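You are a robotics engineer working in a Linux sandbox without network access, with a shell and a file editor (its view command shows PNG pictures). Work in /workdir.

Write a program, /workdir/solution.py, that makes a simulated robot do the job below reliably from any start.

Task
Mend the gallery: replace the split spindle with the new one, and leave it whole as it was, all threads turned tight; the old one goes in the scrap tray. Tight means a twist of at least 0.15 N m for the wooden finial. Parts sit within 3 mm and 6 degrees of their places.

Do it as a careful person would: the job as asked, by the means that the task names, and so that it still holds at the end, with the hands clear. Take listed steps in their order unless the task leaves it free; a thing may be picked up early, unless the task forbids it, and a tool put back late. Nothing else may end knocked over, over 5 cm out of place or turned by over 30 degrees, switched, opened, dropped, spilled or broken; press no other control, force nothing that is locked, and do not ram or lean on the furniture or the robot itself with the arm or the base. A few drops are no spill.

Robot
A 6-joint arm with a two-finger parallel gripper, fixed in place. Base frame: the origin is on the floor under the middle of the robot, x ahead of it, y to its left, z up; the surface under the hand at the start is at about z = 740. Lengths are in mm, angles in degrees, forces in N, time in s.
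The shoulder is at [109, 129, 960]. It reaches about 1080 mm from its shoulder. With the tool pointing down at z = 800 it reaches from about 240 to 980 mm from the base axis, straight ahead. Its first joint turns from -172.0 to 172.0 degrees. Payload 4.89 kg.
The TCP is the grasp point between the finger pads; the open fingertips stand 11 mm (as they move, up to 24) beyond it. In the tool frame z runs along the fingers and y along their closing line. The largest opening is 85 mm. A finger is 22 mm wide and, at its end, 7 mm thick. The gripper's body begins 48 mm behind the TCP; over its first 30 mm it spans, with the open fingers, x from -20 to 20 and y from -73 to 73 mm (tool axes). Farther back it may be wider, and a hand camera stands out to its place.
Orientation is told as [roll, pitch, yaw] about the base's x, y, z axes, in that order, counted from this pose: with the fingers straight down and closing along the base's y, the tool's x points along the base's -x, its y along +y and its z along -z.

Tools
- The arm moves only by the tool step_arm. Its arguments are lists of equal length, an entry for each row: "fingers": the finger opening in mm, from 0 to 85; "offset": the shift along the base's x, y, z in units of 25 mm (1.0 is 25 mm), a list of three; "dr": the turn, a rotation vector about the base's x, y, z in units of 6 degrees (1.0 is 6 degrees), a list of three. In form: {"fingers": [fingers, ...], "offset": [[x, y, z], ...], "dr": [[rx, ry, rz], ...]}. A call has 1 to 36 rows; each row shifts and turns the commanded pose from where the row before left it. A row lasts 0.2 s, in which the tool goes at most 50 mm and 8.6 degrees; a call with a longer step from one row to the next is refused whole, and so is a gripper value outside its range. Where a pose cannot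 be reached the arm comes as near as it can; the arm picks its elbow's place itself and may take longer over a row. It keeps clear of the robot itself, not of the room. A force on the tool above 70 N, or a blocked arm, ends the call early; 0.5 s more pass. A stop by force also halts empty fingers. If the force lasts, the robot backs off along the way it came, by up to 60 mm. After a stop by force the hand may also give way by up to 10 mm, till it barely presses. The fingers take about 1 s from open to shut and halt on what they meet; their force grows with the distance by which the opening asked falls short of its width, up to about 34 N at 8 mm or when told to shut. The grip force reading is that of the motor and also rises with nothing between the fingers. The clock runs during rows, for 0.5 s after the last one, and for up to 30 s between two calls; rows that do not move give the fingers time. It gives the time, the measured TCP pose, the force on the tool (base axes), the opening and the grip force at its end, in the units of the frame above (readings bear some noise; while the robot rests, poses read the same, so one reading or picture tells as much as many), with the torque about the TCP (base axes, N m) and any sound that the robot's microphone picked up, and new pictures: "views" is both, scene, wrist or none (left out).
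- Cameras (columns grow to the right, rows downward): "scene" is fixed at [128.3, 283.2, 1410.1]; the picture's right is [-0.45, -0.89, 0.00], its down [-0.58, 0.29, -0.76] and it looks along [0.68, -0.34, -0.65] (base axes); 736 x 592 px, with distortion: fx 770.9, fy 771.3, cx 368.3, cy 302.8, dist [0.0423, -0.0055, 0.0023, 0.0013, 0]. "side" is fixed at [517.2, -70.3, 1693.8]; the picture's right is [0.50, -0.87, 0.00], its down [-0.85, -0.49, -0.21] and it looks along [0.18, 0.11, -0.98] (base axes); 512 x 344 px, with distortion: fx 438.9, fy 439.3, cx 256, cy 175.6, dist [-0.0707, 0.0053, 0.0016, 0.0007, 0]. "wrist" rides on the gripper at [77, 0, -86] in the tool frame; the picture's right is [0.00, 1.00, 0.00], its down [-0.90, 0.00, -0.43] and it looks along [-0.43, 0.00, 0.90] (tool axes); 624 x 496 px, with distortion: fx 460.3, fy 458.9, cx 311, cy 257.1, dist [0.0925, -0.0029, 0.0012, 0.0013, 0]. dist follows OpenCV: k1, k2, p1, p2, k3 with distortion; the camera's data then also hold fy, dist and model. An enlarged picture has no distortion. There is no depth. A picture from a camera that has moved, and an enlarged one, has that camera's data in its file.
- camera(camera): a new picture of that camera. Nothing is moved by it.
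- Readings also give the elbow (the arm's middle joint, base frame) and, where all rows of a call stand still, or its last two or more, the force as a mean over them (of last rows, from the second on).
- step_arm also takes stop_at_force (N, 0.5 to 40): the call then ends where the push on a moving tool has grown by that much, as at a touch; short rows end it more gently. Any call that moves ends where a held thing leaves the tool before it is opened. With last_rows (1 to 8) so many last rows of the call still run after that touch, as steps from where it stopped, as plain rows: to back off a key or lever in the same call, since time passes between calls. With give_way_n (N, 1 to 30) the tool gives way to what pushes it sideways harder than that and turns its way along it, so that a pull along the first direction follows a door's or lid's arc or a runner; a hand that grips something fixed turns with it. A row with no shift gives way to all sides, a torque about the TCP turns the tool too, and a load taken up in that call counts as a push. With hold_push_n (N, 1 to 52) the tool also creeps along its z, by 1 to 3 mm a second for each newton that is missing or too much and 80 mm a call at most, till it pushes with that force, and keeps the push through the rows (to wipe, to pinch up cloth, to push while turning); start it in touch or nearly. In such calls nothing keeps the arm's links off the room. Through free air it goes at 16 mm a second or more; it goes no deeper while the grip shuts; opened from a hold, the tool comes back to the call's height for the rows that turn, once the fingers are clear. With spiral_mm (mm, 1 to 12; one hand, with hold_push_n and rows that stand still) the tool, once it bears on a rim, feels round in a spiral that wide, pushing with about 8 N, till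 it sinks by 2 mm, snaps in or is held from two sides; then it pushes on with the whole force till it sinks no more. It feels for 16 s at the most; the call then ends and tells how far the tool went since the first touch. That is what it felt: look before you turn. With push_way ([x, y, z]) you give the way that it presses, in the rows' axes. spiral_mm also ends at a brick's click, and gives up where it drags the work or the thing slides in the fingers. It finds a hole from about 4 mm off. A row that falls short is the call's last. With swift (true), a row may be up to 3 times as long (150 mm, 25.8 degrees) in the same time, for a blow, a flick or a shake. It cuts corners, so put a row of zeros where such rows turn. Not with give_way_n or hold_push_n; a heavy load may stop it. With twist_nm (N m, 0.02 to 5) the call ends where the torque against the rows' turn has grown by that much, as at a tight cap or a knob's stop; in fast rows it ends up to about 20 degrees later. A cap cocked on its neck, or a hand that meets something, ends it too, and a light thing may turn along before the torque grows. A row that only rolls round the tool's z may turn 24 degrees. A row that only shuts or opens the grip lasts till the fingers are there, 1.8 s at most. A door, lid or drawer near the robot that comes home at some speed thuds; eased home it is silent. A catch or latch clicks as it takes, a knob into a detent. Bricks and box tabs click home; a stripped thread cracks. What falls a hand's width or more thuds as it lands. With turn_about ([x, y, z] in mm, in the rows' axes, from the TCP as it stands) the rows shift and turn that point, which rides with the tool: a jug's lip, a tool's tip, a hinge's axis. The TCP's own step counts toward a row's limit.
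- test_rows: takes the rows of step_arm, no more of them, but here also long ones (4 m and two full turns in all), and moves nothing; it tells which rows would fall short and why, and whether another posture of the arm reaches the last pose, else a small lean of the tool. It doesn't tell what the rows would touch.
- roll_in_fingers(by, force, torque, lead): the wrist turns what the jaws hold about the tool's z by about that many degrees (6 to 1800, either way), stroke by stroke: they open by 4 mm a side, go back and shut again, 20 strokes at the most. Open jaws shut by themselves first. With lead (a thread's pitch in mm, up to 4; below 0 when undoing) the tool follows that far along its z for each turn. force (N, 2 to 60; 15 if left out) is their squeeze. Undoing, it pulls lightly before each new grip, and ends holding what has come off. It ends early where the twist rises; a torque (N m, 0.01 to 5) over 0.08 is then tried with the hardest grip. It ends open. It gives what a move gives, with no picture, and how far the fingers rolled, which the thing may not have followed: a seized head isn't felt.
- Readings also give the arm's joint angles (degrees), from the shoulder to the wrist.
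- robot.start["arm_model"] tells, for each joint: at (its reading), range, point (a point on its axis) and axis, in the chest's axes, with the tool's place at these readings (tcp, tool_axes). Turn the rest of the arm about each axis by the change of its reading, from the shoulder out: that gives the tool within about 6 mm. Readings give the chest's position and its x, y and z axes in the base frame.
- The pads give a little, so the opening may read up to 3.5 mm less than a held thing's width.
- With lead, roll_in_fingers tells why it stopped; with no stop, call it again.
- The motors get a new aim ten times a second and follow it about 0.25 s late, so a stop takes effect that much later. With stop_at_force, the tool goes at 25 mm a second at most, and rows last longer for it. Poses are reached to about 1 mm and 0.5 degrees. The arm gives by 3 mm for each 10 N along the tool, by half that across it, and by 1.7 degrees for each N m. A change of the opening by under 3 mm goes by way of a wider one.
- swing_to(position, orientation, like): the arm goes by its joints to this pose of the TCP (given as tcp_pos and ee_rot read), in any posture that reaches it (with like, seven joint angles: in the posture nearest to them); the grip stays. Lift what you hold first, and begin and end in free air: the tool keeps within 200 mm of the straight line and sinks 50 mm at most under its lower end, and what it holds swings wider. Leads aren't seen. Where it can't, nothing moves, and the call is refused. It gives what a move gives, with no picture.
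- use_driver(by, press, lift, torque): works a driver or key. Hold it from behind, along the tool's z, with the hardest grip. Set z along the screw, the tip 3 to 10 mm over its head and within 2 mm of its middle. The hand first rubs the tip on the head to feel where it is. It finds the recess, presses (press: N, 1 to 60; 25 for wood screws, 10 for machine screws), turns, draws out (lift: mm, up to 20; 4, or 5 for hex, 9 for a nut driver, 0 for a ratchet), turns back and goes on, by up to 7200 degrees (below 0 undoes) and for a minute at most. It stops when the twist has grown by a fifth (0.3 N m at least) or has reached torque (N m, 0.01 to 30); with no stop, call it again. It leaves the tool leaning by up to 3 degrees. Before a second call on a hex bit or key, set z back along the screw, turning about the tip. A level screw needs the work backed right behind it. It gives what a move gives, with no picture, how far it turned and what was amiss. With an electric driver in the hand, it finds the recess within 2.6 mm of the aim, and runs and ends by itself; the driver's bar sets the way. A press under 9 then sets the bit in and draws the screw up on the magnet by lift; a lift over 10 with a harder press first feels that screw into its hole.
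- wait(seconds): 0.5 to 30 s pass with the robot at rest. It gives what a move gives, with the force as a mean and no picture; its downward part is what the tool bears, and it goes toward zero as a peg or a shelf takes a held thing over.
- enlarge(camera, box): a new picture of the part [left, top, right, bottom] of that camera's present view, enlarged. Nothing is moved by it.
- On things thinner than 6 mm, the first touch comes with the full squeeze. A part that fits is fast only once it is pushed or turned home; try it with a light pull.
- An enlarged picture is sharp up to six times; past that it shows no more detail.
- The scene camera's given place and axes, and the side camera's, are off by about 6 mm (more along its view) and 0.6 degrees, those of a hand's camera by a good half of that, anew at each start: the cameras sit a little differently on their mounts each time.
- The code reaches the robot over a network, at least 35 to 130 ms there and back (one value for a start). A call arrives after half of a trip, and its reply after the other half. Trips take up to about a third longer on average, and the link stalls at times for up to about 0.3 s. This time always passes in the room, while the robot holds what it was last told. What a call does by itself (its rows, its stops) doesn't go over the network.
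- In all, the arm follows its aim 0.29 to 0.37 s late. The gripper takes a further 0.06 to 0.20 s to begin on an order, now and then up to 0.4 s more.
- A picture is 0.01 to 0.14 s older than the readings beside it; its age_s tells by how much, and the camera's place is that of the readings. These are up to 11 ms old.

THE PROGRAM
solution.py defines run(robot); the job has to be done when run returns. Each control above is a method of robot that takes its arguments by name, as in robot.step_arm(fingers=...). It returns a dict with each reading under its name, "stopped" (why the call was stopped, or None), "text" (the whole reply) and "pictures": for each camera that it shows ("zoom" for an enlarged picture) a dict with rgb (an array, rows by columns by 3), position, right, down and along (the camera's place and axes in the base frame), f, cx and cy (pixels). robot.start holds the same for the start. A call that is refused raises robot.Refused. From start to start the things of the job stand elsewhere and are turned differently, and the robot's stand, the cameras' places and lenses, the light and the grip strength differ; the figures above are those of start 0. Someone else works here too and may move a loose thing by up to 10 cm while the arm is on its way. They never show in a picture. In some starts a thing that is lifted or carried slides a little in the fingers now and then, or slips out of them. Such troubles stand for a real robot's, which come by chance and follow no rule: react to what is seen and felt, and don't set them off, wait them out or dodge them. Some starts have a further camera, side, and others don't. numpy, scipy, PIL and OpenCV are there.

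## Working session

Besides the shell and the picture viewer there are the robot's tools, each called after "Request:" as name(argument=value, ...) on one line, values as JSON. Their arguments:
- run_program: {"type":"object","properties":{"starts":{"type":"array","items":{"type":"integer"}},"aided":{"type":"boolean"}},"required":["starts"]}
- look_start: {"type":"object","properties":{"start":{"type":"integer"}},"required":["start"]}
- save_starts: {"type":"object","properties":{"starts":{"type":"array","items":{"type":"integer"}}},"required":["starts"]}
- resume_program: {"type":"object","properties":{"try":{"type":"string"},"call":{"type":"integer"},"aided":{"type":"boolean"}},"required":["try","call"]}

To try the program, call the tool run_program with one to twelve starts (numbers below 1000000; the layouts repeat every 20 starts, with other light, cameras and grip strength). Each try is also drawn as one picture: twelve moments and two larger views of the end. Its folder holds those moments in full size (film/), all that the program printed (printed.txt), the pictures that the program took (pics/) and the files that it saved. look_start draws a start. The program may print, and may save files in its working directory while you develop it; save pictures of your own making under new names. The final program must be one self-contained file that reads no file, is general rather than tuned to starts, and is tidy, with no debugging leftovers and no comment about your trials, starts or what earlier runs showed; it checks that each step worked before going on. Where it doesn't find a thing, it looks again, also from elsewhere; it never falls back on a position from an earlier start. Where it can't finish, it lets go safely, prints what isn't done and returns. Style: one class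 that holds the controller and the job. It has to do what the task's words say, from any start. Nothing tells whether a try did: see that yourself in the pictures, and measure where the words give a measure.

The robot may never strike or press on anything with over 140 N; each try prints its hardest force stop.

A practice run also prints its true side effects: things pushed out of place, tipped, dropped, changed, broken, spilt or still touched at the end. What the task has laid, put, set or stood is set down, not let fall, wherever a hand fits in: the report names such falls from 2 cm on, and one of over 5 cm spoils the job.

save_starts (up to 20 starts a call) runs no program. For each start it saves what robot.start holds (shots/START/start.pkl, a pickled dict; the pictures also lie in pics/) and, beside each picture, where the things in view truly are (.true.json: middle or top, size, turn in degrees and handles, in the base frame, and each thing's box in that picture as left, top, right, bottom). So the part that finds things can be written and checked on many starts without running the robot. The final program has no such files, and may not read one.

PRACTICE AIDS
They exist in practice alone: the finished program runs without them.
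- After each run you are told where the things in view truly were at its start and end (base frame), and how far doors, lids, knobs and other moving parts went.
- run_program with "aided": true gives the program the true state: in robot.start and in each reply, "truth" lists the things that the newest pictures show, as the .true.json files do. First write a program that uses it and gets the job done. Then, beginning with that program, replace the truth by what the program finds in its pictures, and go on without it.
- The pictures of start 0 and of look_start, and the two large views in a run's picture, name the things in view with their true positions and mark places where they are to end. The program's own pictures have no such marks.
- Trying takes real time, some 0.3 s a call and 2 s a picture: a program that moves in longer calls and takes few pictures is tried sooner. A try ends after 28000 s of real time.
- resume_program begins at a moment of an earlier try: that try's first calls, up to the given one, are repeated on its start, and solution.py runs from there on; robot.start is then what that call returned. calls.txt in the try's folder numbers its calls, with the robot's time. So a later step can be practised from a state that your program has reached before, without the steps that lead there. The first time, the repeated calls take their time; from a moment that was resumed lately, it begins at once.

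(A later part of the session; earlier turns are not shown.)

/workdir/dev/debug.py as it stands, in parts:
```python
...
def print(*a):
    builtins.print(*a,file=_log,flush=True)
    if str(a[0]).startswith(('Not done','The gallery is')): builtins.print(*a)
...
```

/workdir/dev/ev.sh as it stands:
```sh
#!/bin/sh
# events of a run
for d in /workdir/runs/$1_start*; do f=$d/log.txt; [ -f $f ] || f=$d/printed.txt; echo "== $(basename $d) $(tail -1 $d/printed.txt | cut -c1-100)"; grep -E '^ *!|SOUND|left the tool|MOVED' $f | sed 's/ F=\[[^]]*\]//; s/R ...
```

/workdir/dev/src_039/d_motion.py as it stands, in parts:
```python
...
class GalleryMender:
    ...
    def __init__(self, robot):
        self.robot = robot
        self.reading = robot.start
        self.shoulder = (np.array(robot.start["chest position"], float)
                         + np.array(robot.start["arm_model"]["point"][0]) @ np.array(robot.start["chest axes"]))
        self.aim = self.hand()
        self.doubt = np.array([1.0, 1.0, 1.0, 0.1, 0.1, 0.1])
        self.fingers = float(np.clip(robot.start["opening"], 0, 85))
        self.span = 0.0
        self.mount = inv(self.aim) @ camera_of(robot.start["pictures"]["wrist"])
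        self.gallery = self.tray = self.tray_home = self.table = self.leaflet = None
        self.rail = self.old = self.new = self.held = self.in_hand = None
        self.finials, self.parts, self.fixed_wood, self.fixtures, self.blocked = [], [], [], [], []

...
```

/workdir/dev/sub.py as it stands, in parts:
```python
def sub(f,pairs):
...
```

```bash
cd /workdir && sed -n 331,660p src/e_job.py; cat dev/debug.py
```

```text
        self.open_fingers()
        self.rise(45, 12)

    def parking_place(self, part, grip, opening, taken):
        """The best pose at which a part can rest in front of the gallery and be taken again, or None."""
        facing, home = bearing(self.gallery[:, 0]), apply(inv(self.gallery), part.home[:3, 3])
        rest = next((rest for rest in part.rests if tilt_of(resting(part, 0, *rest) @ grip) < MOST_LEAN - 3), (0, 0))
        if part.shape is RAIL:
            facing += 180 * round(wrap(bearing(part.pose[:, 0]) - facing) / 180)
            turns = [(turn, abs(turn) / (4 if rest[0] else 1)) for turn in range(-180, 180, 10)]
        else:
            turns = [((-90 if rest[0] else 90) + turn, abs(turn) / 9) for turn in range(-180, 180, 45)]
        spots = lattice(np.arange(-160, 400, 10), np.arange(-180, -50, 10), [0])
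        costs = np.abs(spots[:, 0] - home[0]) / 2 + np.abs(spots[:, 1] - (-80 if part.shape is RAIL else -130))
        ranked = sorted((cost + extra, k, turn) for k, cost in enumerate(costs) for turn, extra in turns)
        frames = {turn: resting(part, facing + turn, *rest) for turn, _ in turns}
        corners, boxes = corners_of(part.shape), self.obstacles(but=part)
        taken = taken + boxes + [bounds(block(*((-size, size) for size in TRAY_SIZE)), self.tray)]
        best = (0, None)
        for _, k, turn in ranked:
            frame = shifted(frames[turn], apply(self.gallery, spots[k]) * (1, 1, 0))
            room = self.on_table(apply(frame, corners)) + (6 if part.shape is RAIL else -11)
            if room > best[0]:
                room = min(room, distance(apply(frame, part.filling), taken))
            if room > best[0]:
                room = min(room, 1.4 * self.clearance(shifted(frame @ grip, 2 * UP), opening, boxes, sink=8))
            if room > 14 and any(self.clearance(spun @ again.hand, opening, boxes, laden=False) > 8
                                 for spun, again in next(grips(part, frame))[:4]):
                return frame
            best = max(best, (min(room, 14), frame), key=first)
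        return best[1]

    def park(self, part, keep_free=()):
        """Set the held part down on a free bit of table."""
        taken = list(keep_free)
        if part is not self.rail and self.rail.state == "placed" and self.new.state != "placed":
            grip = next(grips(self.rail, self.rail.pose))[0][1]
            kept = self.parking_place(self.rail, grip.hand, grip.width + PLAY, [])
            if kept is not None:
                taken += [bounds(block((-132, 132), (-20, 20), (0, 14)), kept),
                          bounds(block((-70, 0), (-50, 50), (0, 14)), kept)]
        for _ in range(4):
            frame = self.parking_place(part, inv(self.in_hand), self.span + PLAY, taken)
            if frame is None:
                break
            self.travel(shifted(frame @ inv(self.in_hand), 40 * UP), rest=1)
            self.check_grip()
            hand = frame @ inv(self.in_hand)
            self.move(shifted(hand, 35 * UP), 15)
            if self.touch(55, 3) and self.hand()[2, 3] < hand[2, 3] + 16:
                return self.let_go()
            self.rise(hand[2, 3] + 50 - self.aim[2, 3])
            taken.append(bounds(part.shape, frame))
        raise RuntimeError(f"there is no place to set the {part.name} down")

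    def make_room(self, part):
        """Shift the tray or set aside a loose part if it hems this one in, or else draw this one out."""
        points = apply(part.pose, part.filling)
        if self.push_tray(part):
            return
        for other in self.parts:
            gap = distance(points, [bounds(other.shape, other.pose)])
            if other is not part and other.state == "loose" and gap < 35:
                self.locate(other)
                way = self.best_grip(other)
                if way is not None:
                    self.pick(other, *way)
                    self.park(other, [bounds([corners_of(part.shape) + by for by in (-40, 40)], part.pose)])
                    return
        self.draw_out(part)

    def held_well(self, part):
        """Whether the present grip lets a part go where it belongs."""
        grip = inv(self.in_hand)
        if part.shape is FINIAL:
            return tilt_of(grip) < 3 and norm(grip[:2, 3]) < 1.5
        if part.shape is RAIL:
            return tilt_of(grip) < 8 and abs(grip[0, 3]) < 70
        return 35 < tilt_of(grip) < 145 if part.dark else tilt_of(grip) < 55 and grip[2, 3] > 70

    def fetch(self, part):
        """Get a part into the hand; if need be, set it down and take it anew till it is held well."""
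        if self.held is not None and self.held is not part:
            self.park(self.held)
        for _ in range(8):
            if part.state != "held":
                self.find_tray()
                if part.state == "placed" and part.shape is FINIAL:
                    return self.unscrew(part)
                if part.state != "placed":
                    self.locate(part)
                way = self.best_grip(part)
                if way is None:
                    self.make_room(part)
                    continue
                self.pick(part, *way)
                self.check_grip()
            if self.held_well(part):
                return None
            self.park(part)
        raise RuntimeError(f"the {part.name} can't be taken the right way")

    # ---- the threads

    def over_post(self, finial, height, roll):
        return hand_at(self.shoulder, finial.home[:3, 3] + height * UP, UP, roll)

    def comes_free(self):
        """Pull lightly on the gripped finial; if the thread holds it, go back."""
        start = self.aim.copy()
        for lift in (3, 2, 2, 3):
            self.send([shifted(self.aim, lift * UP)] * 3)
            if self.force()[2] < -3.5:
                self.move(start, 5)
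                return False
        return True

    def strong_roll(self, **options):
        reply = self.robot.roll_in_fingers(**options)
        self.fingers = float(np.clip(reply["opening"], 0, 85))
        self.note(reply, 0.5, np.ones(6, bool))
        return reply["stopped"] or ""

    def unscrew(self, finial):
        height = 29 + THREAD_TURNS * THREAD_PITCH
        start = self.over_post(finial, height, STROKE / 2)
        self.come_down(finial, start, finial.width)
        turns = 0.0
        for _ in range(14):
            self.close_on(finial)
            before = self.hand()[2, 3]
            self.roll(STROKE)
            followed = self.hand()[2, 3] - before > 0.4 * THREAD_PITCH
            if self.comes_free():
                self.hold(finial, pose((0, 0, 29)))
                return self.rise(12, 6)
            turns += followed * STROKE / 360
            self.open_fingers()
            if turns == 0:
                self.roll(-STROKE / 2)
                self.strong_roll(by=-60, force=60, lead=-THREAD_PITCH)
                self.open_fingers()
                self.move(start)
            else:
                self.roll(-STROKE)
        raise RuntimeError(f"the {finial.name} doesn't come off")

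    def start_thread(self, finial):
        """Set the held finial on its stud and turn it until the thread holds it."""
        above = self.over_post(finial, inv(self.in_hand)[2, 3] + STUD_TOP - FINIAL_Z + 14, -STROKE / 2)
        self.travel(shifted(above, 8 * UP))
        for spiral in (3, 4, 5):
            self.move(above, 4)
            if not self.touch(20, 4):
                break
            self.press(6, spiral)
            self.roll(-STROKE + 20, 20, hold_push_n=5)
            if not self.comes_free():
                self.held, finial.state, finial.pose = None, "placed", finial.home
                return
            self.rise(8, 4)
        self.rise(15, 4)
        self.park(finial)
        raise RuntimeError(f"the thread of the {finial.name} doesn't catch")

    def screw_on(self, finial):
        self.fetch(finial)
        self.start_thread(finial)
        start = self.over_post(finial, 29 + THREAD_TURNS * THREAD_PITCH, -STROKE / 2)
        for _ in range(10):
            self.open_fingers()
            self.roll(roll_of(self.shoulder, self.aim) + STROKE / 2)
            if norm(self.aim[:3, 3] - start[:3, 3]) > 0.3:
                self.move(start, 2)
            self.close_on(finial)
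            if self.roll(-STROKE, twist_nm=0.08):
                break
        self.open_fingers()
        self.roll(roll_of(self.shoulder, self.aim))
        self.move(self.over_post(finial, 30, 0), 3)
        if not any("twist" in self.strong_roll(by=360, force=20, torque=TIGHT, lead=THREAD_PITCH) for _ in range(3)):
            raise RuntimeError(f"the {finial.name} doesn't come tight")
        self.set_fingers(40)
        self.rise(45, 15)
        self.check_home(finial)

    # ---- the steps

    def front_views(self, xs):
        return [self.look_from(self.gallery @ pose((x, -100, 150), 90, -45)) for x in xs]

    def check_home(self, part):
        """See that a part sits in its place in the gallery."""
        x = apply(inv(self.gallery), part.home[:3, 3])[0]
        views = self.front_views((-70, 70) if part.shape is RAIL else (x - 40, x + 40))
        frame, share = fit(views, part.shape, part.home, (3, 3, 4, 0, 3, 0), (12, 6, 3, 2.5),
                           self.wood_around(part), self.gallery)
        corners = corners_of(part.shape)
        off = apply(frame, corners) - apply(part.home, corners)
        if share < 0.5 or norm(off, axis=1).max() > 3 or off[:, 2].max() > 1.5:
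            if part.shape is not FINIAL:
                part.state = "lost"
            raise RuntimeError(f"the {part.name} doesn't sit in its place")
        part.pose, part.state = part.home, "placed"

    def take_off(self, part):
        self.fetch(part)
        self.park(part)

    def in_tray(self, part):
        self.locate(part)
        self.insist_on_tray()
        return np.all(np.abs(apply(inv(self.tray) @ part.pose, [(0, 0, 0), (0, 0, 92)])) < TRAY_SIZE)

    def scrap(self, part):
        """Lay the split spindle in the tray, unless it is seen to lie there."""
        if part.state == "loose" and self.in_tray(part):
            return
        self.fetch(part)
        self.insist_on_tray()
        grip, boxes = inv(self.in_hand), self.obstacles()
        front, options = bearing(-self.gallery[:, 1]), []
        for turn in (-90, 90):
            for skew in (0, 12, -12, 24, -24):
                for back in (0, 10, -10):
                    for pitch in (90, 75, 105):
                        yaw = bearing(self.tray[:, 0]) + turn + skew
                        frame = pose(self.tray[:3, 3], yaw, pitch) @ pose((0, 0, -46 - back))
                        low = apply(frame, part.filling)[:, 2].min()
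                        frame = shifted(frame, (TABLE_Z + TRAY_FLOOR + 5 - low) * UP)
                        gap = self.clearance(frame @ grip, self.span + PLAY, boxes)
                        options.append((min(gap, 12) - abs(wrap(yaw - front)) / 90 - abs(90 - pitch) / 3, gap, frame))
        _, gap, frame = max(options, key=first)
        if gap <= 0:
            raise RuntimeError("there is no room to reach into the tray")
        self.travel(shifted(frame @ grip, 45 * UP))
        self.move(shifted(frame @ grip, 25 * UP), 10)
        if not self.touch(40, 3) or self.hand()[2, 3] > (frame @ grip)[2, 3] + 8:
            raise RuntimeError("the tray's floor is not where it was seen")
        self.let_go()
        if not self.in_tray(part):
            raise RuntimeError("the split spindle isn't in the tray")

    def take_out(self, part):
        """Scrap the split spindle; once it is out of its hole, the repair can go on even if that fails."""
        self.attempt(f"lay the {part.name} in the tray", self.scrap, part)
        if norm((part.pose - part.home)[:3, 3]) < 5:
            raise RuntimeError(f"the {part.name} is still in its place")

    def set_in(self, part, spiral):
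        """Lower the held part into its place by feel; True if it went all the way, else it is lifted again."""
        grip, boxes = inv(self.in_hand), self.obstacles(but=part)
        depth, turns = (TENON, SPINDLE_TURNS) if part.shape is SPINDLE else (STUD_TOP - RAIL_Z, (0, 180))
        frame = next((frame for frame in (part.home @ pose(yaw=turn) for turn in turns)
                      if in_reach(self.shoulder, frame @ grip)
                      and distance(hand_points(self.shoulder, frame @ grip, self.span + PLAY), boxes) > 0), None)
        if frame is None:
            raise RuntimeError(f"there is no room to set the {part.name} in")
        self.travel(shifted(frame @ grip, (depth + 25) * UP), rest=1)
        self.check_grip()
        hand = frame @ inv(self.in_hand)
        self.move(shifted(hand, (depth + 12) * UP), 4)
        self.touch(depth + 20, 5)
        for _ in range(2):
            if self.hand()[2, 3] > hand[2, 3] + 3:
                self.press(8, spiral)
        off = (self.hand() - hand)[:3, 3]
        if off[2] < 4 and norm(off[:2]) < spiral + 2:
            self.send([self.aim] * 5, hold_push_n=6, push_way=[0, 0, -1])
            return True
        self.rise(depth + 25 - off[2], 4)
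        return False

    def put_home(self, part):
        """Set the new spindle in its hole, or the hand rail on its studs."""
        for spiral in (3, 5, 7):
            self.fetch(part)
            if self.set_in(part, spiral):
                self.let_go()
                return self.check_home(part)
        self.park(part)
        raise RuntimeError(f"the {part.name} doesn't go in")

    # ---- the whole

    def back_off(self):
        """After a trouble: free the fingers if they carry nothing, and go up a little."""
        try:
            if self.held is None:
                self.set_fingers(min(max(self.reading["opening"] + 12, 26), 85))
            if self.aim[2, 3] < TABLE_Z + 200:
                self.rise(40, 5, stop_at_force=20)
        except (RuntimeError, self.robot.Refused) as trouble:
            print(f"While backing off: {trouble}")

    def attempt(self, name, step, *arguments):
        for _ in range(5):
            try:
                step(*arguments)
                return True
            except (RuntimeError, self.robot.Refused) as trouble:
                print(f"{name}: {trouble}")
                self.back_off()
        return False

    def withdraw(self):
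        if self.held is not None and not self.attempt("Empty the hand", self.park, self.held) and self.held is not None:
            self.touch(self.aim[2, 3] - TABLE_Z, 3)
            self.let_go()
        self.look_from(self.gallery @ SURVEY[0])

    def mend(self):
        if not self.attempt("Find the things", self.survey):
            print("Not done: nothing was changed, as the things weren't found.")
            return
        chain_of_steps = [(f"take off the {part.name}", self.take_off, part) for part in self.finials + [self.rail]]
        chain_of_steps += [("take out the split spindle", self.take_out, self.old),
                           ("set the new spindle in", self.put_home, self.new),
                           ("put the hand rail back", self.put_home, self.rail)]
        last_steps = [(f"screw on the {part.name}", self.screw_on, part) for part in self.finials]
        last_steps += [("have the split spindle in the tray", self.scrap, self.old)]
        while chain_of_steps and self.attempt(*chain_of_steps[0]):
            chain_of_steps.pop(0)
        undone = chain_of_steps + [step for step in last_steps if chain_of_steps or not self.attempt(*step)]
        self.attempt("Withdraw", self.withdraw)
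        print("Not done: " + "; ".join(step[0] for step in undone) if undone else "The gallery is mended.")


def run(robot):
    GalleryMender(robot).mend()


# ---- development hooks
import pickle, time, traceback, builtins
_log=open('log.txt','w')
def print(*a):
    builtins.print(*a,file=_log,flush=True)
    if str(a[0]).startswith(('Not done','The gallery is')): builtins.print(*a)
np.set_printoptions(suppress=True, precision=1, linewidth=200)
def _loc(m,T):
    if m.gallery is None: return T[:3,3].round(1)
    L=inv(m.gallery)@T
    return f"{L[:3,3].round(1)} y{bearing(L[:,0]):.1f} t{tilt_of(L):.1f}"
def _wrap(name,show=None):
    f=getattr(GalleryMender,name)
    def g(m,*a,**k):
        d=getattr(m,'_d',0); m._d=d+1
        nm=[getattr(x,'name',x if isinstance(x,(int,float,str)) else '') for x in a]
        t=time.process_time()
        try:
            r=f(m,*a,**k)
        except Exception as e:
            print(' '*d+f"!{name}{nm} t={m.reading['time']} call={getattr(m,'_n',0)} hand={_loc(m,m.hand())} o={m.reading['opening']} F={m.force()} {e!r}"); raise
        finally: m._d=d
        print(' '*d+f"{name}{nm} t={m.reading['time']} call={getattr(m,'_n',0)} hand={_loc(m,m.hand())} o={m.reading['opening']} F={m.force()} r={str(r)[:60] if r is not None else ''} {show(m,*a) if show else ''} cpu={time.process_time()-t:.1f}")
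        return r
    setattr(GalleryMender,name,g)
_pp=lambda m,p=None,*a: f"pose={_loc(m,(p or m.held).pose)} {(p or m.held).state}"
for n in 'make_room draw_out touch press comes_free strong_roll let_go unscrew start_thread screw_on scrap put_home set_in park'.split(): _wrap(n)
for n in 'measure locate pick check_home check_grip'.split(): _wrap(n,_pp)
_wrap('find_tray',lambda m:_loc(m,m.tray))
_wrap('survey',lambda m:f"G={m.gallery[:3,3]} {bearing(m.gallery[:,0]):.2f} mount={m.mount[:3,3]} table={apply(inv(m.gallery),np.c_[m.table[:,0],np.full(len(m.table),740)]).min(0)}")
_roll=GalleryMender.roll
def roll(m,by,*a,**k):
    z=m.hand()[2,3]; r=_roll(m,by,*a,**k)
    if m.fingers==0: print(f"     roll {by:.0f} dz={m.hand()[2,3]-z:.1f} F={m.force()} T={m.reading['ft_torque'][2]} j6={m.reading['joint angles'][6]} {(r or '')[:60]}")
    return r
GalleryMender.roll=roll
_fit=fit
def fit(views,shape,start,spread,*a,**k):
    r=_fit(views,shape,start,spread,*a,**k)
    if len(views)>1 or (a and a[0][0]==16): print(f"      fit share={r[1]:.2f} moved={apply(r[0],middle(shape))-apply(start,middle(shape))} turn={turn_between(start,r[0])}")
    return r
_hd=hole_depth
def hole_depth(v,r,x):
    d=_hd(v,r,x)
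    if d==d: print(f"      hole {x} {d:.2f}")
    return d
class _Robot:
    def __init__(s,r): s._r=r; s.start=r.start; s.Refused=r.Refused; s.m=None; s.k=0; s.truth=None
    def __getattr__(s,n):
        f=getattr(s._r,n)
        def g(**k):
            s.m._n=getattr(s.m,'_n',0)+1
            r=f(**k)
            if n=='camera':
                m=s.m; p=dict(r['pictures'][k['camera']]); rgb=p.pop('rgb')
                name=f"v{m._n:03d}"; cv2.imwrite(name+'.png',rgb[:,:,::-1])
                st={a:b for a,b in vars(m).items() if a!='robot'}
                st=dict(st,parts=[dict(vars(q),shape=None,filling=None) for q in m.parts],held=m.held and m.held.name,finials=None,rail=None,old=None,new=None,fixed_wood=None)
                pickle.dump((p,k['camera'],st,r.get('truth')),open(name+'.pkl','wb'))
                if r.get('truth') and m.held is not None:
                    c=apply(m.held.pose,middle(m.held.shape))
                    T=[t for t in r['truth'] if 'centre' in t and norm(np.array(t['centre'])-c)<20]
                    for t in T: print('      held truth',t['name'],(np.array(t['centre'])-c)@m.hand()[:3,:3],t['tilt'],round(tilt_of(m.held.pose)))
            elif r.get('stopped') and 'as much as was asked' not in r['stopped']: print('      STOP',n,r['stopped'][:150])
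            if 'sound' in r or 'heard' in r.get('text',''): print('      SOUND',[l for l in r['text'].split('\n') if 'sound' in l or 'heard' in l])
            return r
        return g
def run(robot):
    r=_Robot(robot); r.m=GalleryMender(r); r.m.mend()
```

Request:
run_program(starts=[800,801,802,803,804,805,806,807,808,809,810,811], aided=true)

```text
start 800: the program ran to its end; ended at 754 s after 412 calls; force stops 0; side effects: none; picture: runs/040_start800/film.png
truly, at the start (base frame, mm): spindle middle [639.0, 146.0, 803.0], turned -45.0 degrees; spindle middle [491.0, 124.0, 794.0], turned -45.0 degrees; spindle middle [689.0, 95.0, 803.0], turned -45.0 degrees; spindle middle [715.0, 70.0, 803.0], turned -45.0 degrees; spindle middle [740.0, 45.0, 803.0], turned -45.0 degrees; gallery hand rail middle [689.0, 95.0, 848.0], turned -45.0 degrees; wooden finial middle [612.0, 173.0, 875.0], turned -45.0 degrees; wooden finial middle [767.0, 18.0, 875.0], turned -45.0 degrees; split spindle middle [664.0, 121.0, 803.0], turned -45.0 degrees; scrap tray top [810.0, -124.0, 744.0], turned -45.0 degrees; gallery leaflet middle [908.0, 177.0, 873.0], turned -61.0 degrees
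truly, at the end (base frame, mm): spindle middle [639.0, 146.0, 803.0], turned -45.0 degrees; spindle middle [664.0, 121.0, 803.0], turned -43.0 degrees; spindle middle [689.0, 95.0, 803.0], turned -45.0 degrees; spindle middle [715.0, 70.0, 803.0], turned -45.0 degrees; spindle middle [740.0, 44.0, 803.0], turned -45.0 degrees; gallery hand rail middle [689.0, 95.0, 848.0], turned -45.0 degrees; wooden finial middle [612.0, 173.0, 875.0], turned 112.0 degrees; wooden finial middle [767.0, 18.0, 875.0], turned 116.0 degrees; split spindle middle [814.0, -126.0, 751.0], turned 134.0 degrees; scrap tray top [810.0, -124.0, 744.0], turned -45.0 degrees; scrap tray middle [810.0, -124.0, 753.0], turned -45.0 degrees; gallery leaflet middle [908.0, 177.0, 873.0], turned -61.0 degrees
The gallery is mended.

start 801: the program ran to its end; ended at 728 s after 411 calls; force stops 0; side effects: none; picture: runs/040_start801/film.png
truly, at the start (base frame, mm): spindle middle [198.0, 655.0, 803.0], turned 0.0 degrees; spindle middle [110.0, 535.0, 794.0], turned 0.0 degrees; spindle middle [270.0, 655.0, 803.0], turned 0.0 degrees; spindle middle [306.0, 655.0, 803.0], turned 0.0 degrees; spindle middle [342.0, 655.0, 803.0], turned 0.0 degrees; gallery hand rail middle [270.0, 655.0, 848.0], turned 0.0 degrees; wooden finial middle [160.0, 655.0, 875.0], turned 0.0 degrees; wooden finial middle [380.0, 655.0, 875.0], turned 0.0 degrees; split spindle middle [234.0, 655.0, 803.0], turned 0.0 degrees; scrap tray top [420.0, 569.0, 744.0], turned -86.0 degrees; scrap tray middle [420.0, 569.0, 753.0], turned -86.0 degrees
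truly, at the end (base frame, mm): spindle middle [198.0, 655.0, 803.0], turned 0.0 degrees; spindle middle [234.0, 655.0, 803.0], turned 1.0 degrees; spindle middle [270.0, 655.0, 803.0], turned 0.0 degrees; spindle middle [306.0, 655.0, 803.0], turned 0.0 degrees; spindle middle [342.0, 655.0, 803.0], turned 0.0 degrees; gallery hand rail middle [271.0, 655.0, 848.0], turned 0.0 degrees; wooden finial middle [160.0, 655.0, 875.0], turned 155.0 degrees; wooden finial middle [380.0, 655.0, 875.0], turned 129.0 degrees; split spindle middle [419.0, 574.0, 751.0], turned -86.0 degrees; scrap tray top [420.0, 569.0, 744.0], turned -86.0 degrees; scrap tray middle [420.0, 569.0, 753.0], turned -86.0 degrees; gallery leaflet middle [437.0, 867.0, 873.0], turned -14.0 degrees
The gallery is mended.

start 802: the program ran to its end; ended at 795 s after 436 calls; force stops 0; side effects: none; picture: runs/040_start802/film.png
truly, at the start (base frame, mm): spindle middle [298.0, 605.0, 803.0], turned 0.0 degrees; spindle middle [210.0, 485.0, 794.0], turned 0.0 degrees; spindle middle [370.0, 605.0, 803.0], turned 0.0 degrees; spindle middle [406.0, 605.0, 803.0], turned 0.0 degrees; spindle middle [442.0, 605.0, 803.0], turned 0.0 degrees; gallery hand rail middle [370.0, 605.0, 848.0], turned 0.0 degrees; wooden finial middle [260.0, 605.0, 875.0], turned 0.0 degrees; wooden finial middle [480.0, 605.0, 875.0], turned 0.0 degrees; split spindle middle [334.0, 605.0, 803.0], turned 0.0 degrees; scrap tray top [291.0, 471.0, 744.0], turned 5.0 degrees; scrap tray middle [291.0, 471.0, 753.0], turned 5.0 degrees
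truly, at the end (base frame, mm): spindle middle [298.0, 605.0, 803.0], turned 0.0 degrees; spindle middle [334.0, 605.0, 803.0], turned 0.0 degrees; spindle middle [370.0, 605.0, 803.0], turned 0.0 degrees; spindle middle [406.0, 605.0, 803.0], turned 0.0 degrees; spindle middle [442.0, 605.0, 803.0], turned 0.0 degrees; gallery hand rail middle [371.0, 604.0, 848.0], turned 0.0 degrees; wooden finial middle [260.0, 605.0, 875.0], turned 74.0 degrees; wooden finial middle [480.0, 605.0, 875.0], turned 146.0 degrees; split spindle middle [291.0, 471.0, 751.0], turned 177.0 degrees; scrap tray top [291.0, 471.0, 744.0], turned 5.0 degrees; scrap tray middle [291.0, 471.0, 753.0], turned 5.0 degrees
The gallery is mended.

start 803: the program ran to its end; ended at 747 s after 422 calls; force stops 0; side effects: none; picture: runs/040_start803/film.png
truly, at the start (base frame, mm): spindle middle [639.0, 76.0, 803.0], turned -45.0 degrees; spindle middle [491.0, 53.0, 794.0], turned -45.0 degrees; spindle middle [689.0, 25.0, 803.0], turned -45.0 degrees; spindle middle [715.0, -1.0, 803.0], turned -45.0 degrees; spindle middle [740.0, -26.0, 803.0], turned -45.0 degrees; gallery hand rail middle [689.0, 25.0, 848.0], turned -45.0 degrees; wooden finial middle [612.0, 103.0, 875.0], turned -45.0 degrees; wooden finial middle [767.0, -53.0, 875.0], turned -45.0 degrees; split spindle middle [664.0, 50.0, 803.0], turned -45.0 degrees; scrap tray top [827.0, -129.0, 744.0], turned 129.0 degrees
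truly, at the end (base frame, mm): spindle middle [638.0, 76.0, 803.0], turned -45.0 degrees; spindle middle [664.0, 50.0, 803.0], turned -45.0 degrees; spindle middle [689.0, 25.0, 803.0], turned -45.0 degrees; spindle middle [715.0, -1.0, 803.0], turned -45.0 degrees; spindle middle [740.0, -26.0, 803.0], turned -45.0 degrees; gallery hand rail middle [689.0, 25.0, 848.0], turned -45.0 degrees; wooden finial middle [612.0, 103.0, 875.0], turned 108.0 degrees; wooden finial middle [767.0, -53.0, 875.0], turned 103.0 degrees; split spindle middle [827.0, -130.0, 751.0], turned 119.0 degrees; scrap tray top [827.0, -129.0, 744.0], turned 129.0 degrees; scrap tray middle [827.0, -129.0, 753.0], turned 129.0 degrees; gallery leaflet middle [898.0, 103.0, 873.0], turned -40.0 degrees
The gallery is mended.

start 804: the program ran to its end; ended at 836 s after 472 calls; force stops 0; side effects: none; picture: runs/040_start804/film.png
truly, at the start (base frame, mm): spindle middle [348.0, 505.0, 803.0], turned 0.0 degrees; spindle middle [260.0, 385.0, 794.0], turned 0.0 degrees; spindle middle [420.0, 505.0, 803.0], turned 0.0 degrees; spindle middle [456.0, 505.0, 803.0], turned 0.0 degrees; spindle middle [492.0, 505.0, 803.0], turned 0.0 degrees; gallery hand rail middle [420.0, 505.0, 848.0], turned 0.0 degrees; wooden finial middle [310.0, 505.0, 875.0], turned 0.0 degrees; wooden finial middle [530.0, 505.0, 875.0], turned 0.0 degrees; split spindle middle [384.0, 505.0, 803.0], turned 0.0 degrees; scrap tray top [660.0, 435.0, 744.0], turned 0.0 degrees
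truly, at the end (base frame, mm): spindle middle [348.0, 505.0, 803.0], turned 0.0 degrees; spindle middle [384.0, 505.0, 803.0], turned 0.0 degrees; spindle middle [420.0, 505.0, 803.0], turned 0.0 degrees; spindle middle [456.0, 505.0, 803.0], turned 0.0 degrees; spindle middle [492.0, 505.0, 803.0], turned 0.0 degrees; gallery hand rail middle [420.0, 505.0, 848.0], turned 0.0 degrees; wooden finial middle [310.0, 505.0, 875.0], turned 66.0 degrees; wooden finial middle [530.0, 505.0, 875.0], turned 159.0 degrees; split spindle middle [666.0, 432.0, 751.0], turned 179.0 degrees; scrap tray top [660.0, 435.0, 744.0], turned 0.0 degrees; scrap tray middle [660.0, 435.0, 753.0], turned 0.0 degrees
The gallery is mended.

start 805: the program ran to its end; ended at 898 s after 495 calls; force stops 0; side effects: none; picture: runs/040_start805/film.png
truly, at the start (base frame, mm): spindle middle [298.0, 705.0, 803.0], turned 0.0 degrees; spindle middle [210.0, 585.0, 794.0], turned 0.0 degrees; spindle middle [370.0, 705.0, 803.0], turned 0.0 degrees; spindle middle [406.0, 705.0, 803.0], turned 0.0 degrees; spindle middle [442.0, 705.0, 803.0], turned 0.0 degrees; gallery hand rail middle [370.0, 705.0, 848.0], turned 0.0 degrees; wooden finial middle [260.0, 705.0, 875.0], turned 0.0 degrees; wooden finial middle [480.0, 705.0, 875.0], turned 0.0 degrees; split spindle middle [334.0, 705.0, 803.0], turned 0.0 degrees; scrap tray top [610.0, 635.0, 744.0], turned 0.0 degrees; scrap tray middle [610.0, 635.0, 753.0], turned 0.0 degrees
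truly, at the end (base frame, mm): spindle middle [298.0, 705.0, 803.0], turned 0.0 degrees; spindle middle [334.0, 705.0, 803.0], turned 0.0 degrees; spindle middle [370.0, 705.0, 803.0], turned 0.0 degrees; spindle middle [406.0, 705.0, 803.0], turned 0.0 degrees; spindle middle [442.0, 705.0, 803.0], turned 0.0 degrees; gallery hand rail middle [370.0, 705.0, 848.0], turned 0.0 degrees; wooden finial middle [260.0, 705.0, 875.0], turned 160.0 degrees; wooden finial middle [480.0, 705.0, 875.0], turned 154.0 degrees; split spindle middle [612.0, 633.0, 751.0], turned 177.0 degrees; scrap tray top [610.0, 635.0, 744.0], turned 0.0 degrees; scrap tray middle [610.0, 635.0, 753.0], turned 0.0 degrees
The gallery is mended.

start 806: the program ran to its end; ended at 753 s after 412 calls; force stops 0; side effects: none; picture: runs/040_start806/film.png
truly, at the start (base frame, mm): spindle middle [398.0, 705.0, 803.0], turned 0.0 degrees; spindle middle [310.0, 585.0, 794.0], turned 0.0 degrees; spindle middle [470.0, 705.0, 803.0], turned 0.0 degrees; spindle middle [506.0, 705.0, 803.0], turned 0.0 degrees; spindle middle [542.0, 705.0, 803.0], turned 0.0 degrees; gallery hand rail middle [470.0, 705.0, 848.0], turned 0.0 degrees; wooden finial middle [360.0, 705.0, 875.0], turned 0.0 degrees; wooden finial middle [580.0, 705.0, 875.0], turned 0.0 degrees; split spindle middle [434.0, 705.0, 803.0], turned 0.0 degrees; scrap tray top [710.0, 635.0, 744.0], turned 0.0 degrees
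truly, at the end (base frame, mm): spindle middle [398.0, 705.0, 803.0], turned 0.0 degrees; spindle middle [434.0, 705.0, 803.0], turned 0.0 degrees; spindle middle [470.0, 705.0, 803.0], turned 0.0 degrees; spindle middle [506.0, 705.0, 803.0], turned 0.0 degrees; spindle middle [542.0, 705.0, 803.0], turned 0.0 degrees; gallery hand rail middle [471.0, 705.0, 848.0], turned 0.0 degrees; wooden finial middle [360.0, 705.0, 875.0], turned 160.0 degrees; wooden finial middle [580.0, 705.0, 875.0], turned 150.0 degrees; split spindle middle [709.0, 635.0, 751.0], turned 6.0 degrees; scrap tray top [710.0, 635.0, 744.0], turned 0.0 degrees; scrap tray middle [710.0, 635.0, 753.0], turned 0.0 degrees
The gallery is mended.

start 807: the program ran to its end; ended at 744 s after 408 calls; force stops 0; side effects: none; picture: runs/040_start807/film.png
truly, at the start (base frame, mm): spindle middle [655.0, -248.0, 803.0], turned -90.0 degrees; spindle middle [535.0, -160.0, 794.0], turned -90.0 degrees; spindle middle [655.0, -320.0, 803.0], turned -90.0 degrees; spindle middle [655.0, -356.0, 803.0], turned -90.0 degrees; spindle middle [655.0, -392.0, 803.0], turned -90.0 degrees; gallery hand rail middle [655.0, -320.0, 848.0], turned -90.0 degrees; wooden finial middle [655.0, -210.0, 875.0], turned -90.0 degrees; wooden finial middle [655.0, -430.0, 875.0], turned -90.0 degrees; split spindle middle [655.0, -284.0, 803.0], turned -90.0 degrees; scrap tray top [585.0, -560.0, 744.0], turned -90.0 degrees; scrap tray middle [585.0, -560.0, 753.0], turned -90.0 degrees
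truly, at the end (base frame, mm): spindle middle [655.0, -248.0, 803.0], turned -90.0 degrees; spindle middle [655.0, -284.0, 803.0], turned -90.0 degrees; spindle middle [655.0, -320.0, 803.0], turned -90.0 degrees; spindle middle [655.0, -356.0, 803.0], turned -90.0 degrees; spindle middle [655.0, -392.0, 803.0], turned -90.0 degrees; gallery hand rail middle [655.0, -320.0, 848.0], turned -90.0 degrees; wooden finial middle [655.0, -210.0, 875.0], turned 73.0 degrees; wooden finial middle [655.0, -430.0, 875.0], turned 69.0 degrees; split spindle middle [583.0, -564.0, 751.0], turned 89.0 degrees; scrap tray top [585.0, -560.0, 744.0], turned -90.0 degrees; gallery leaflet middle [838.0, -347.0, 873.0], turned -80.0 degrees; scrap tray middle [585.0, -560.0, 753.0], turned -90.0 degrees
The gallery is mended.

start 808: the program ran to its end; ended at 790 s after 428 calls; force stops 0; side effects: none; picture: runs/040_start808/film.png
truly, at the start (base frame, mm): spindle middle [709.0, 217.0, 803.0], turned -45.0 degrees; spindle middle [562.0, 194.0, 794.0], turned -45.0 degrees; spindle middle [760.0, 166.0, 803.0], turned -45.0 degrees; spindle middle [786.0, 141.0, 803.0], turned -45.0 degrees; spindle middle [811.0, 115.0, 803.0], turned -45.0 degrees; gallery hand rail middle [760.0, 166.0, 848.0], turned -45.0 degrees; wooden finial middle [682.0, 244.0, 875.0], turned -45.0 degrees; wooden finial middle [838.0, 88.0, 875.0], turned -45.0 degrees; split spindle middle [735.0, 192.0, 803.0], turned -45.0 degrees; scrap tray top [880.0, -53.0, 744.0], turned -45.0 degrees
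truly, at the end (base frame, mm): spindle middle [709.0, 217.0, 803.0], turned -45.0 degrees; spindle middle [734.0, 192.0, 803.0], turned -44.0 degrees; spindle middle [760.0, 166.0, 803.0], turned -45.0 degrees; spindle middle [786.0, 141.0, 803.0], turned -45.0 degrees; spindle middle [811.0, 115.0, 803.0], turned -45.0 degrees; gallery hand rail middle [760.0, 166.0, 848.0], turned -45.0 degrees; wooden finial middle [682.0, 244.0, 875.0], turned 82.0 degrees; wooden finial middle [838.0, 88.0, 875.0], turned 107.0 degrees; split spindle middle [880.0, -54.0, 751.0], turned 129.0 degrees; scrap tray top [881.0, -53.0, 744.0], turned -45.0 degrees; scrap tray middle [881.0, -53.0, 753.0], turned -45.0 degrees; gallery leaflet middle [979.0, 281.0, 873.0], turned -28.0 degrees
The gallery is mended.

start 809: the program ran to its end; ended at 741 s after 411 calls; force stops 0; side effects: none; picture: runs/040_start809/film.png
truly, at the start (base frame, mm): spindle middle [348.0, 605.0, 803.0], turned 0.0 degrees; spindle middle [260.0, 485.0, 794.0], turned 0.0 degrees; spindle middle [420.0, 605.0, 803.0], turned 0.0 degrees; spindle middle [456.0, 605.0, 803.0], turned 0.0 degrees; spindle middle [492.0, 605.0, 803.0], turned 0.0 degrees; gallery hand rail middle [420.0, 605.0, 848.0], turned 0.0 degrees; wooden finial middle [310.0, 605.0, 875.0], turned 0.0 degrees; wooden finial middle [530.0, 605.0, 875.0], turned 0.0 degrees; split spindle middle [384.0, 605.0, 803.0], turned 0.0 degrees; scrap tray top [422.0, 487.0, 744.0], turned 100.0 degrees
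truly, at the end (base frame, mm): spindle middle [348.0, 605.0, 803.0], turned 0.0 degrees; spindle middle [384.0, 605.0, 803.0], turned 0.0 degrees; spindle middle [420.0, 605.0, 803.0], turned 0.0 degrees; spindle middle [456.0, 605.0, 803.0], turned 0.0 degrees; spindle middle [492.0, 605.0, 803.0], turned 0.0 degrees; gallery hand rail middle [421.0, 605.0, 848.0], turned 0.0 degrees; wooden finial middle [310.0, 605.0, 875.0], turned 70.0 degrees; wooden finial middle [530.0, 605.0, 875.0], turned 160.0 degrees; split spindle middle [423.0, 488.0, 751.0], turned -57.0 degrees; scrap tray top [422.0, 487.0, 744.0], turned 100.0 degrees; scrap tray middle [422.0, 487.0, 753.0], turned 100.0 degrees
The gallery is mended.

start 810: the program ran to its end; ended at 754 s after 437 calls; force stops 0; side effects: none; picture: runs/040_start810/film.png
truly, at the start (base frame, mm): spindle middle [655.0, -248.0, 803.0], turned -90.0 degrees; spindle middle [535.0, -160.0, 794.0], turned -90.0 degrees; spindle middle [655.0, -320.0, 803.0], turned -90.0 degrees; spindle middle [655.0, -356.0, 803.0], turned -90.0 degrees; spindle middle [655.0, -392.0, 803.0], turned -90.0 degrees; gallery hand rail middle [655.0, -320.0, 848.0], turned -90.0 degrees; wooden finial middle [655.0, -210.0, 875.0], turned -90.0 degrees; wooden finial middle [655.0, -430.0, 875.0], turned -90.0 degrees; split spindle middle [655.0, -284.0, 803.0], turned -90.0 degrees; scrap tray top [585.0, -560.0, 744.0], turned -90.0 degrees
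truly, at the end (base frame, mm): spindle middle [655.0, -248.0, 803.0], turned -90.0 degrees; spindle middle [655.0, -284.0, 803.0], turned -90.0 degrees; spindle middle [655.0, -320.0, 803.0], turned -90.0 degrees; spindle middle [655.0, -356.0, 803.0], turned -90.0 degrees; spindle middle [655.0, -392.0, 803.0], turned -90.0 degrees; gallery hand rail middle [656.0, -319.0, 848.0], turned -90.0 degrees; wooden finial middle [655.0, -210.0, 875.0], turned 70.0 degrees; wooden finial middle [655.0, -430.0, 875.0], turned 65.0 degrees; split spindle middle [584.0, -561.0, 751.0], turned 82.0 degrees; scrap tray top [586.0, -560.0, 744.0], turned -90.0 degrees; scrap tray middle [586.0, -560.0, 753.0], turned -90.0 degrees; gallery leaflet middle [873.0, -404.0, 873.0], turned -105.0 degrees
The gallery is mended.

start 811: the program ran to its end; ended at 761 s after 410 calls; force stops 0; side effects: none; picture: runs/040_start811/film.png
truly, at the start (base frame, mm): spindle middle [248.0, 555.0, 803.0], turned 0.0 degrees; spindle middle [160.0, 435.0, 794.0], turned 0.0 degrees; spindle middle [320.0, 555.0, 803.0], turned 0.0 degrees; spindle middle [356.0, 555.0, 803.0], turned 0.0 degrees; spindle middle [392.0, 555.0, 803.0], turned 0.0 degrees; gallery hand rail middle [320.0, 555.0, 848.0], turned 0.0 degrees; wooden finial middle [210.0, 555.0, 875.0], turned 0.0 degrees; wooden finial middle [430.0, 555.0, 875.0], turned 0.0 degrees; split spindle middle [284.0, 555.0, 803.0], turned 0.0 degrees; scrap tray top [560.0, 485.0, 744.0], turned 0.0 degrees; scrap tray middle [560.0, 485.0, 753.0], turned 0.0 degrees
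truly, at the end (base frame, mm): spindle middle [248.0, 555.0, 803.0], turned 0.0 degrees; spindle middle [284.0, 555.0, 803.0], turned 2.0 degrees; spindle middle [320.0, 555.0, 803.0], turned 0.0 degrees; spindle middle [356.0, 555.0, 803.0], turned 0.0 degrees; spindle middle [392.0, 555.0, 803.0], turned 0.0 degrees; gallery hand rail middle [320.0, 554.0, 848.0], turned 0.0 degrees; wooden finial middle [210.0, 555.0, 875.0], turned 164.0 degrees; wooden finial middle [430.0, 555.0, 875.0], turned 158.0 degrees; split spindle middle [561.0, 482.0, 751.0], turned 175.0 degrees; scrap tray top [560.0, 485.0, 744.0], turned 0.0 degrees; scrap tray middle [560.0, 485.0, 753.0], turned 0.0 degrees
The gallery is mended.
```

```bash
cd /workdir && dev/ev.sh 040 | cut -c1-220 | head -80; cat runs/040_start800/printed.txt | head; ls runs/040_start800 | head -20; grep -h "strong_roll\|STOP roll" runs/040_start80[0-3]/log.txt | cut -c1-260
```

```text
== 040_start800 The gallery is mended.
== 040_start801 The gallery is mended.
== 040_start802 The gallery is mended.
      STOP step_arm stopped in row 5: the held thing left the tool; the commanded pose is now the measured one
 !set_in['hand rail', 3] t=439.6 call=252 hand=[ 76.1 -90.7 172.6] y0.3 t0.1 o=0.0 ('the hand rail slipped from the fingers')
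!put_home['hand rail'] t=439.6 call=252 hand=[ 76.1 -90.7 172.6] y0.3 t0.1 o=0.0 ('the hand rail slipped from the fingers')
== 040_start803 The gallery is mended.
 !pick['hand rail', '', '', 13.0] t=409.5 call=242 hand=[ -15.3 -109.7   68.7] y0.0 t0.0 o=39.4 ('the hand rail has been moved')
!put_home['hand rail'] t=409.5 call=242 hand=[ -15.3 -109.7   68.7] y0.0 t0.0 o=39.4 ('the hand rail has been moved')
== 040_start804 The gallery is mended.
 !pick['left finial', '', '', 13.0] t=474.1 call=274 hand=[ -79.6 -141.4   74.8] y89.9 t0.1 o=36.4 ('the left finial has been moved')
!screw_on['left finial'] t=474.1 call=274 hand=[ -79.6 -141.4   74.8] y89.9 t0.1 o=36.4 ('the left finial has been moved')
== 040_start805 The gallery is mended.
      SOUND ['heard: thud']
!park['hand rail'] t=304.1 call=167 hand=[-16.1 -89.8 173.8] y-0.1 t0.2 o=0.1 ('the hand rail slipped from the fingers')
 !pick['hand rail', '', '', 13.0] t=540.1 call=310 hand=[-16.4 -91.8  67.1] y0.5 t0.2 o=39.6 ('the hand rail has been moved')
!put_home['hand rail'] t=540.1 call=310 hand=[-16.4 -91.8  67.1] y0.5 t0.2 o=39.6 ('the hand rail has been moved')
== 040_start806 The gallery is mended.
== 040_start807 The gallery is mended.
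== 040_start808 The gallery is mended.
 !pick['left finial', '', '', 13.0] t=494.1 call=281 hand=[ -78.7 -137.9   73. ] y90.2 t0.1 o=36.5 ('the left finial has been moved')
!screw_on['left finial'] t=494.1 call=281 hand=[ -78.7 -137.9   73. ] y90.2 t0.1 o=36.5 ('the left finial has been moved')
== 040_start809 The gallery is mended.
== 040_start810 The gallery is mended.
== 040_start811 The gallery is mended.
The gallery is mended.
calls.txt
film
film.png
log.txt
pics
printed.txt
solution.py
v003.pkl
v003.png
v004.pkl
v004.png
v005.pkl
v005.png
v008.pkl
v008.png
v010.pkl
v010.png
v012.pkl
v012.png
v014.pkl
      STOP roll_in_fingers the twist at the wrist rose to the torque asked for
 strong_roll[] t=596.8 call=325 hand=[-108.7    1.   144.9] y22.6 t0.2 o=34.6 F=[-0.1 -0.1 -0.1] r=the twist at the wrist rose to the torque asked for  cpu=0.0
      STOP roll_in_fingers the twist at the wrist rose to the torque asked for
 strong_roll[] t=731.6 call=392 hand=[110.4   0.1 145.2] y56.4 t0.1 o=35.1 F=[0.1 0.2 0.1] r=the twist at the wrist rose to the torque asked for  cpu=0.0
      STOP roll_in_fingers the twist at the wrist rose to the torque asked for
 strong_roll[] t=581.1 call=326 hand=[-109.9   -0.4  145.7] y50.4 t0.2 o=34.9 F=[ 0. -0.  0.] r=the twist at the wrist rose to the torque asked for  cpu=0.0
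      STOP roll_in_fingers the twist at the wrist rose to the torque asked for
 strong_roll[] t=706.4 call=391 hand=[110.1   0.2 144.2] y25.6 t0.2 o=35.6 F=[0.1 0.1 0.1] r=the twist at the wrist rose to the torque asked for  cpu=0.0
      STOP roll_in_fingers the twist at the wrist rose to the torque asked for
 strong_roll[] t=621.2 call=347 hand=[-109.9   -0.6  144.9] y89.3 t0.2 o=35.5 F=[0.  0.1 0. ] r=the twist at the wrist rose to the torque asked for  cpu=0.0
      STOP roll_in_fingers the twist at the wrist rose to the torque asked for
 strong_roll[] t=773.3 call=416 hand=[110.6   0.6 144.4] y72.1 t0.1 o=34.2 F=[-0.1  0.  -0.2] r=the twist at the wrist rose to the torque asked for  cpu=0.0
      STOP roll_in_fingers the twist at the wrist rose to the torque asked for
 strong_roll[] t=588.4 call=337 hand=[-110.    -0.1  144.5] y18.8 t0.2 o=35.6 F=[-0.1  0.1 -0.2] r=the twist at the wrist rose to the torque asked for  cpu=0.0
      STOP roll_in_fingers the twist at the wrist rose to the torque asked for
 strong_roll[] t=721.6 call=402 hand=[110.3   0.4 145.2] y43.4 t0.2 o=35.5 F=[0.  0.2 0. ] r=the twist at the wrist rose to the torque asked for  cpu=0.0
```

View /workdir/runs/040_start805/film.png

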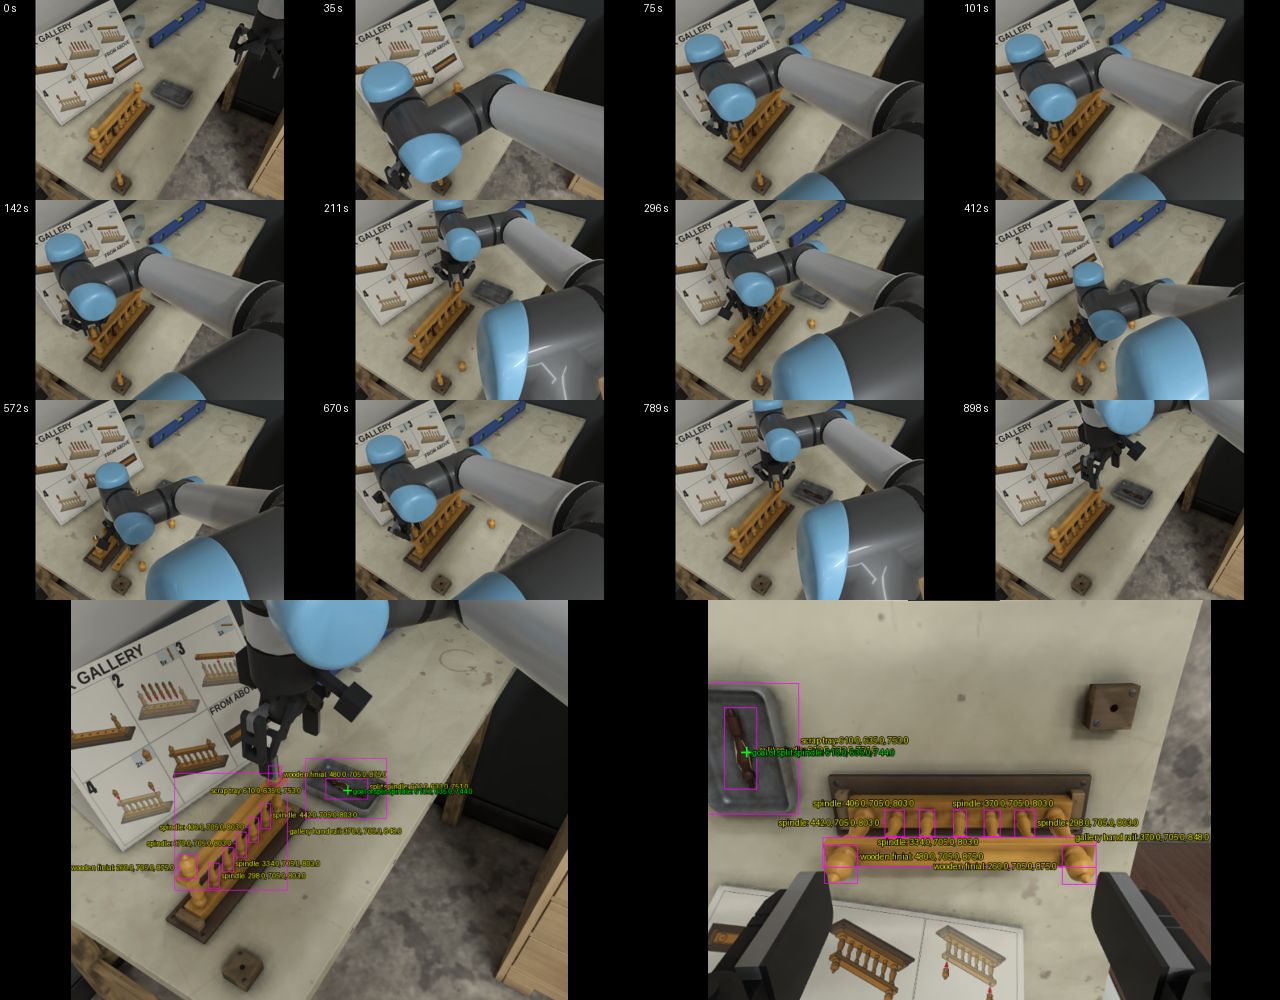

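```bash
cd /workdir && python - <<'EOF'
import sys
sys.path.insert(0,'dev')
from sub import sub
sub('src/d_motion.py',[
('''        self.robot = robot
        self.reading = robot.start
''','''        self.robot = robot
        self.troubles = (RuntimeError, ValueError, robot.Refused)
        self.reading = robot.start
''')])
sub('src/e_job.py',[
('''        except (RuntimeError, self.robot.Refused) as trouble:
            print(f"While backing off: {trouble}")''','''        except self.troubles as trouble:
            print(f"While backing off: {trouble}")'''),
('''            except (RuntimeError, self.robot.Refused) as trouble:
                print(f"{name}: {trouble}")''','''            except self.troubles as trouble:
                print(f"{name}: {trouble}")'''),
])
EOF
./build.sh debug; awk 'length>118{print FILENAME": "FNR": "length}' src/*.py; python - <<'EOF'
import ast,re
src=open('/workdir/final.py').read()
t=ast.parse(src)
names=[]
for n in ast.walk(t):
    if isinstance(n,ast.FunctionDef): names.append(n.name)
for n in t.body:
    if isinstance(n,ast.Assign):
        for x in ast.walk(n.targets[0]):
            if isinstance(x,ast.Name): names.append(x.id)
print([n for n in names if len(re.findall(r'\b'+n+r'\b',src))<2])
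print(sorted(((n.end_lineno-n.lineno,n.name) for n in ast.walk(t) if isinstance(n,ast.FunctionDef)),reverse=True)[:8])
print([n.name for n in ast.walk(t) if isinstance(n,ast.FunctionDef) and not ast.get_docstring(n) and n.end_lineno-n.lineno>8])
EOF
```

```text
1552 final.py
src/e_job.py: 637: 120
['run', '__init__']
[(42, 'fit'), (28, 'survey'), (28, 'spot_tray'), (27, 'spot'), (27, 'scrap'), (27, 'parking_place'), (25, 'locate'), (23, 'turned_grips')]
['__init__', 'obstacles', 'take_stock', 'unscrew', 'screw_on', 'mend']
```

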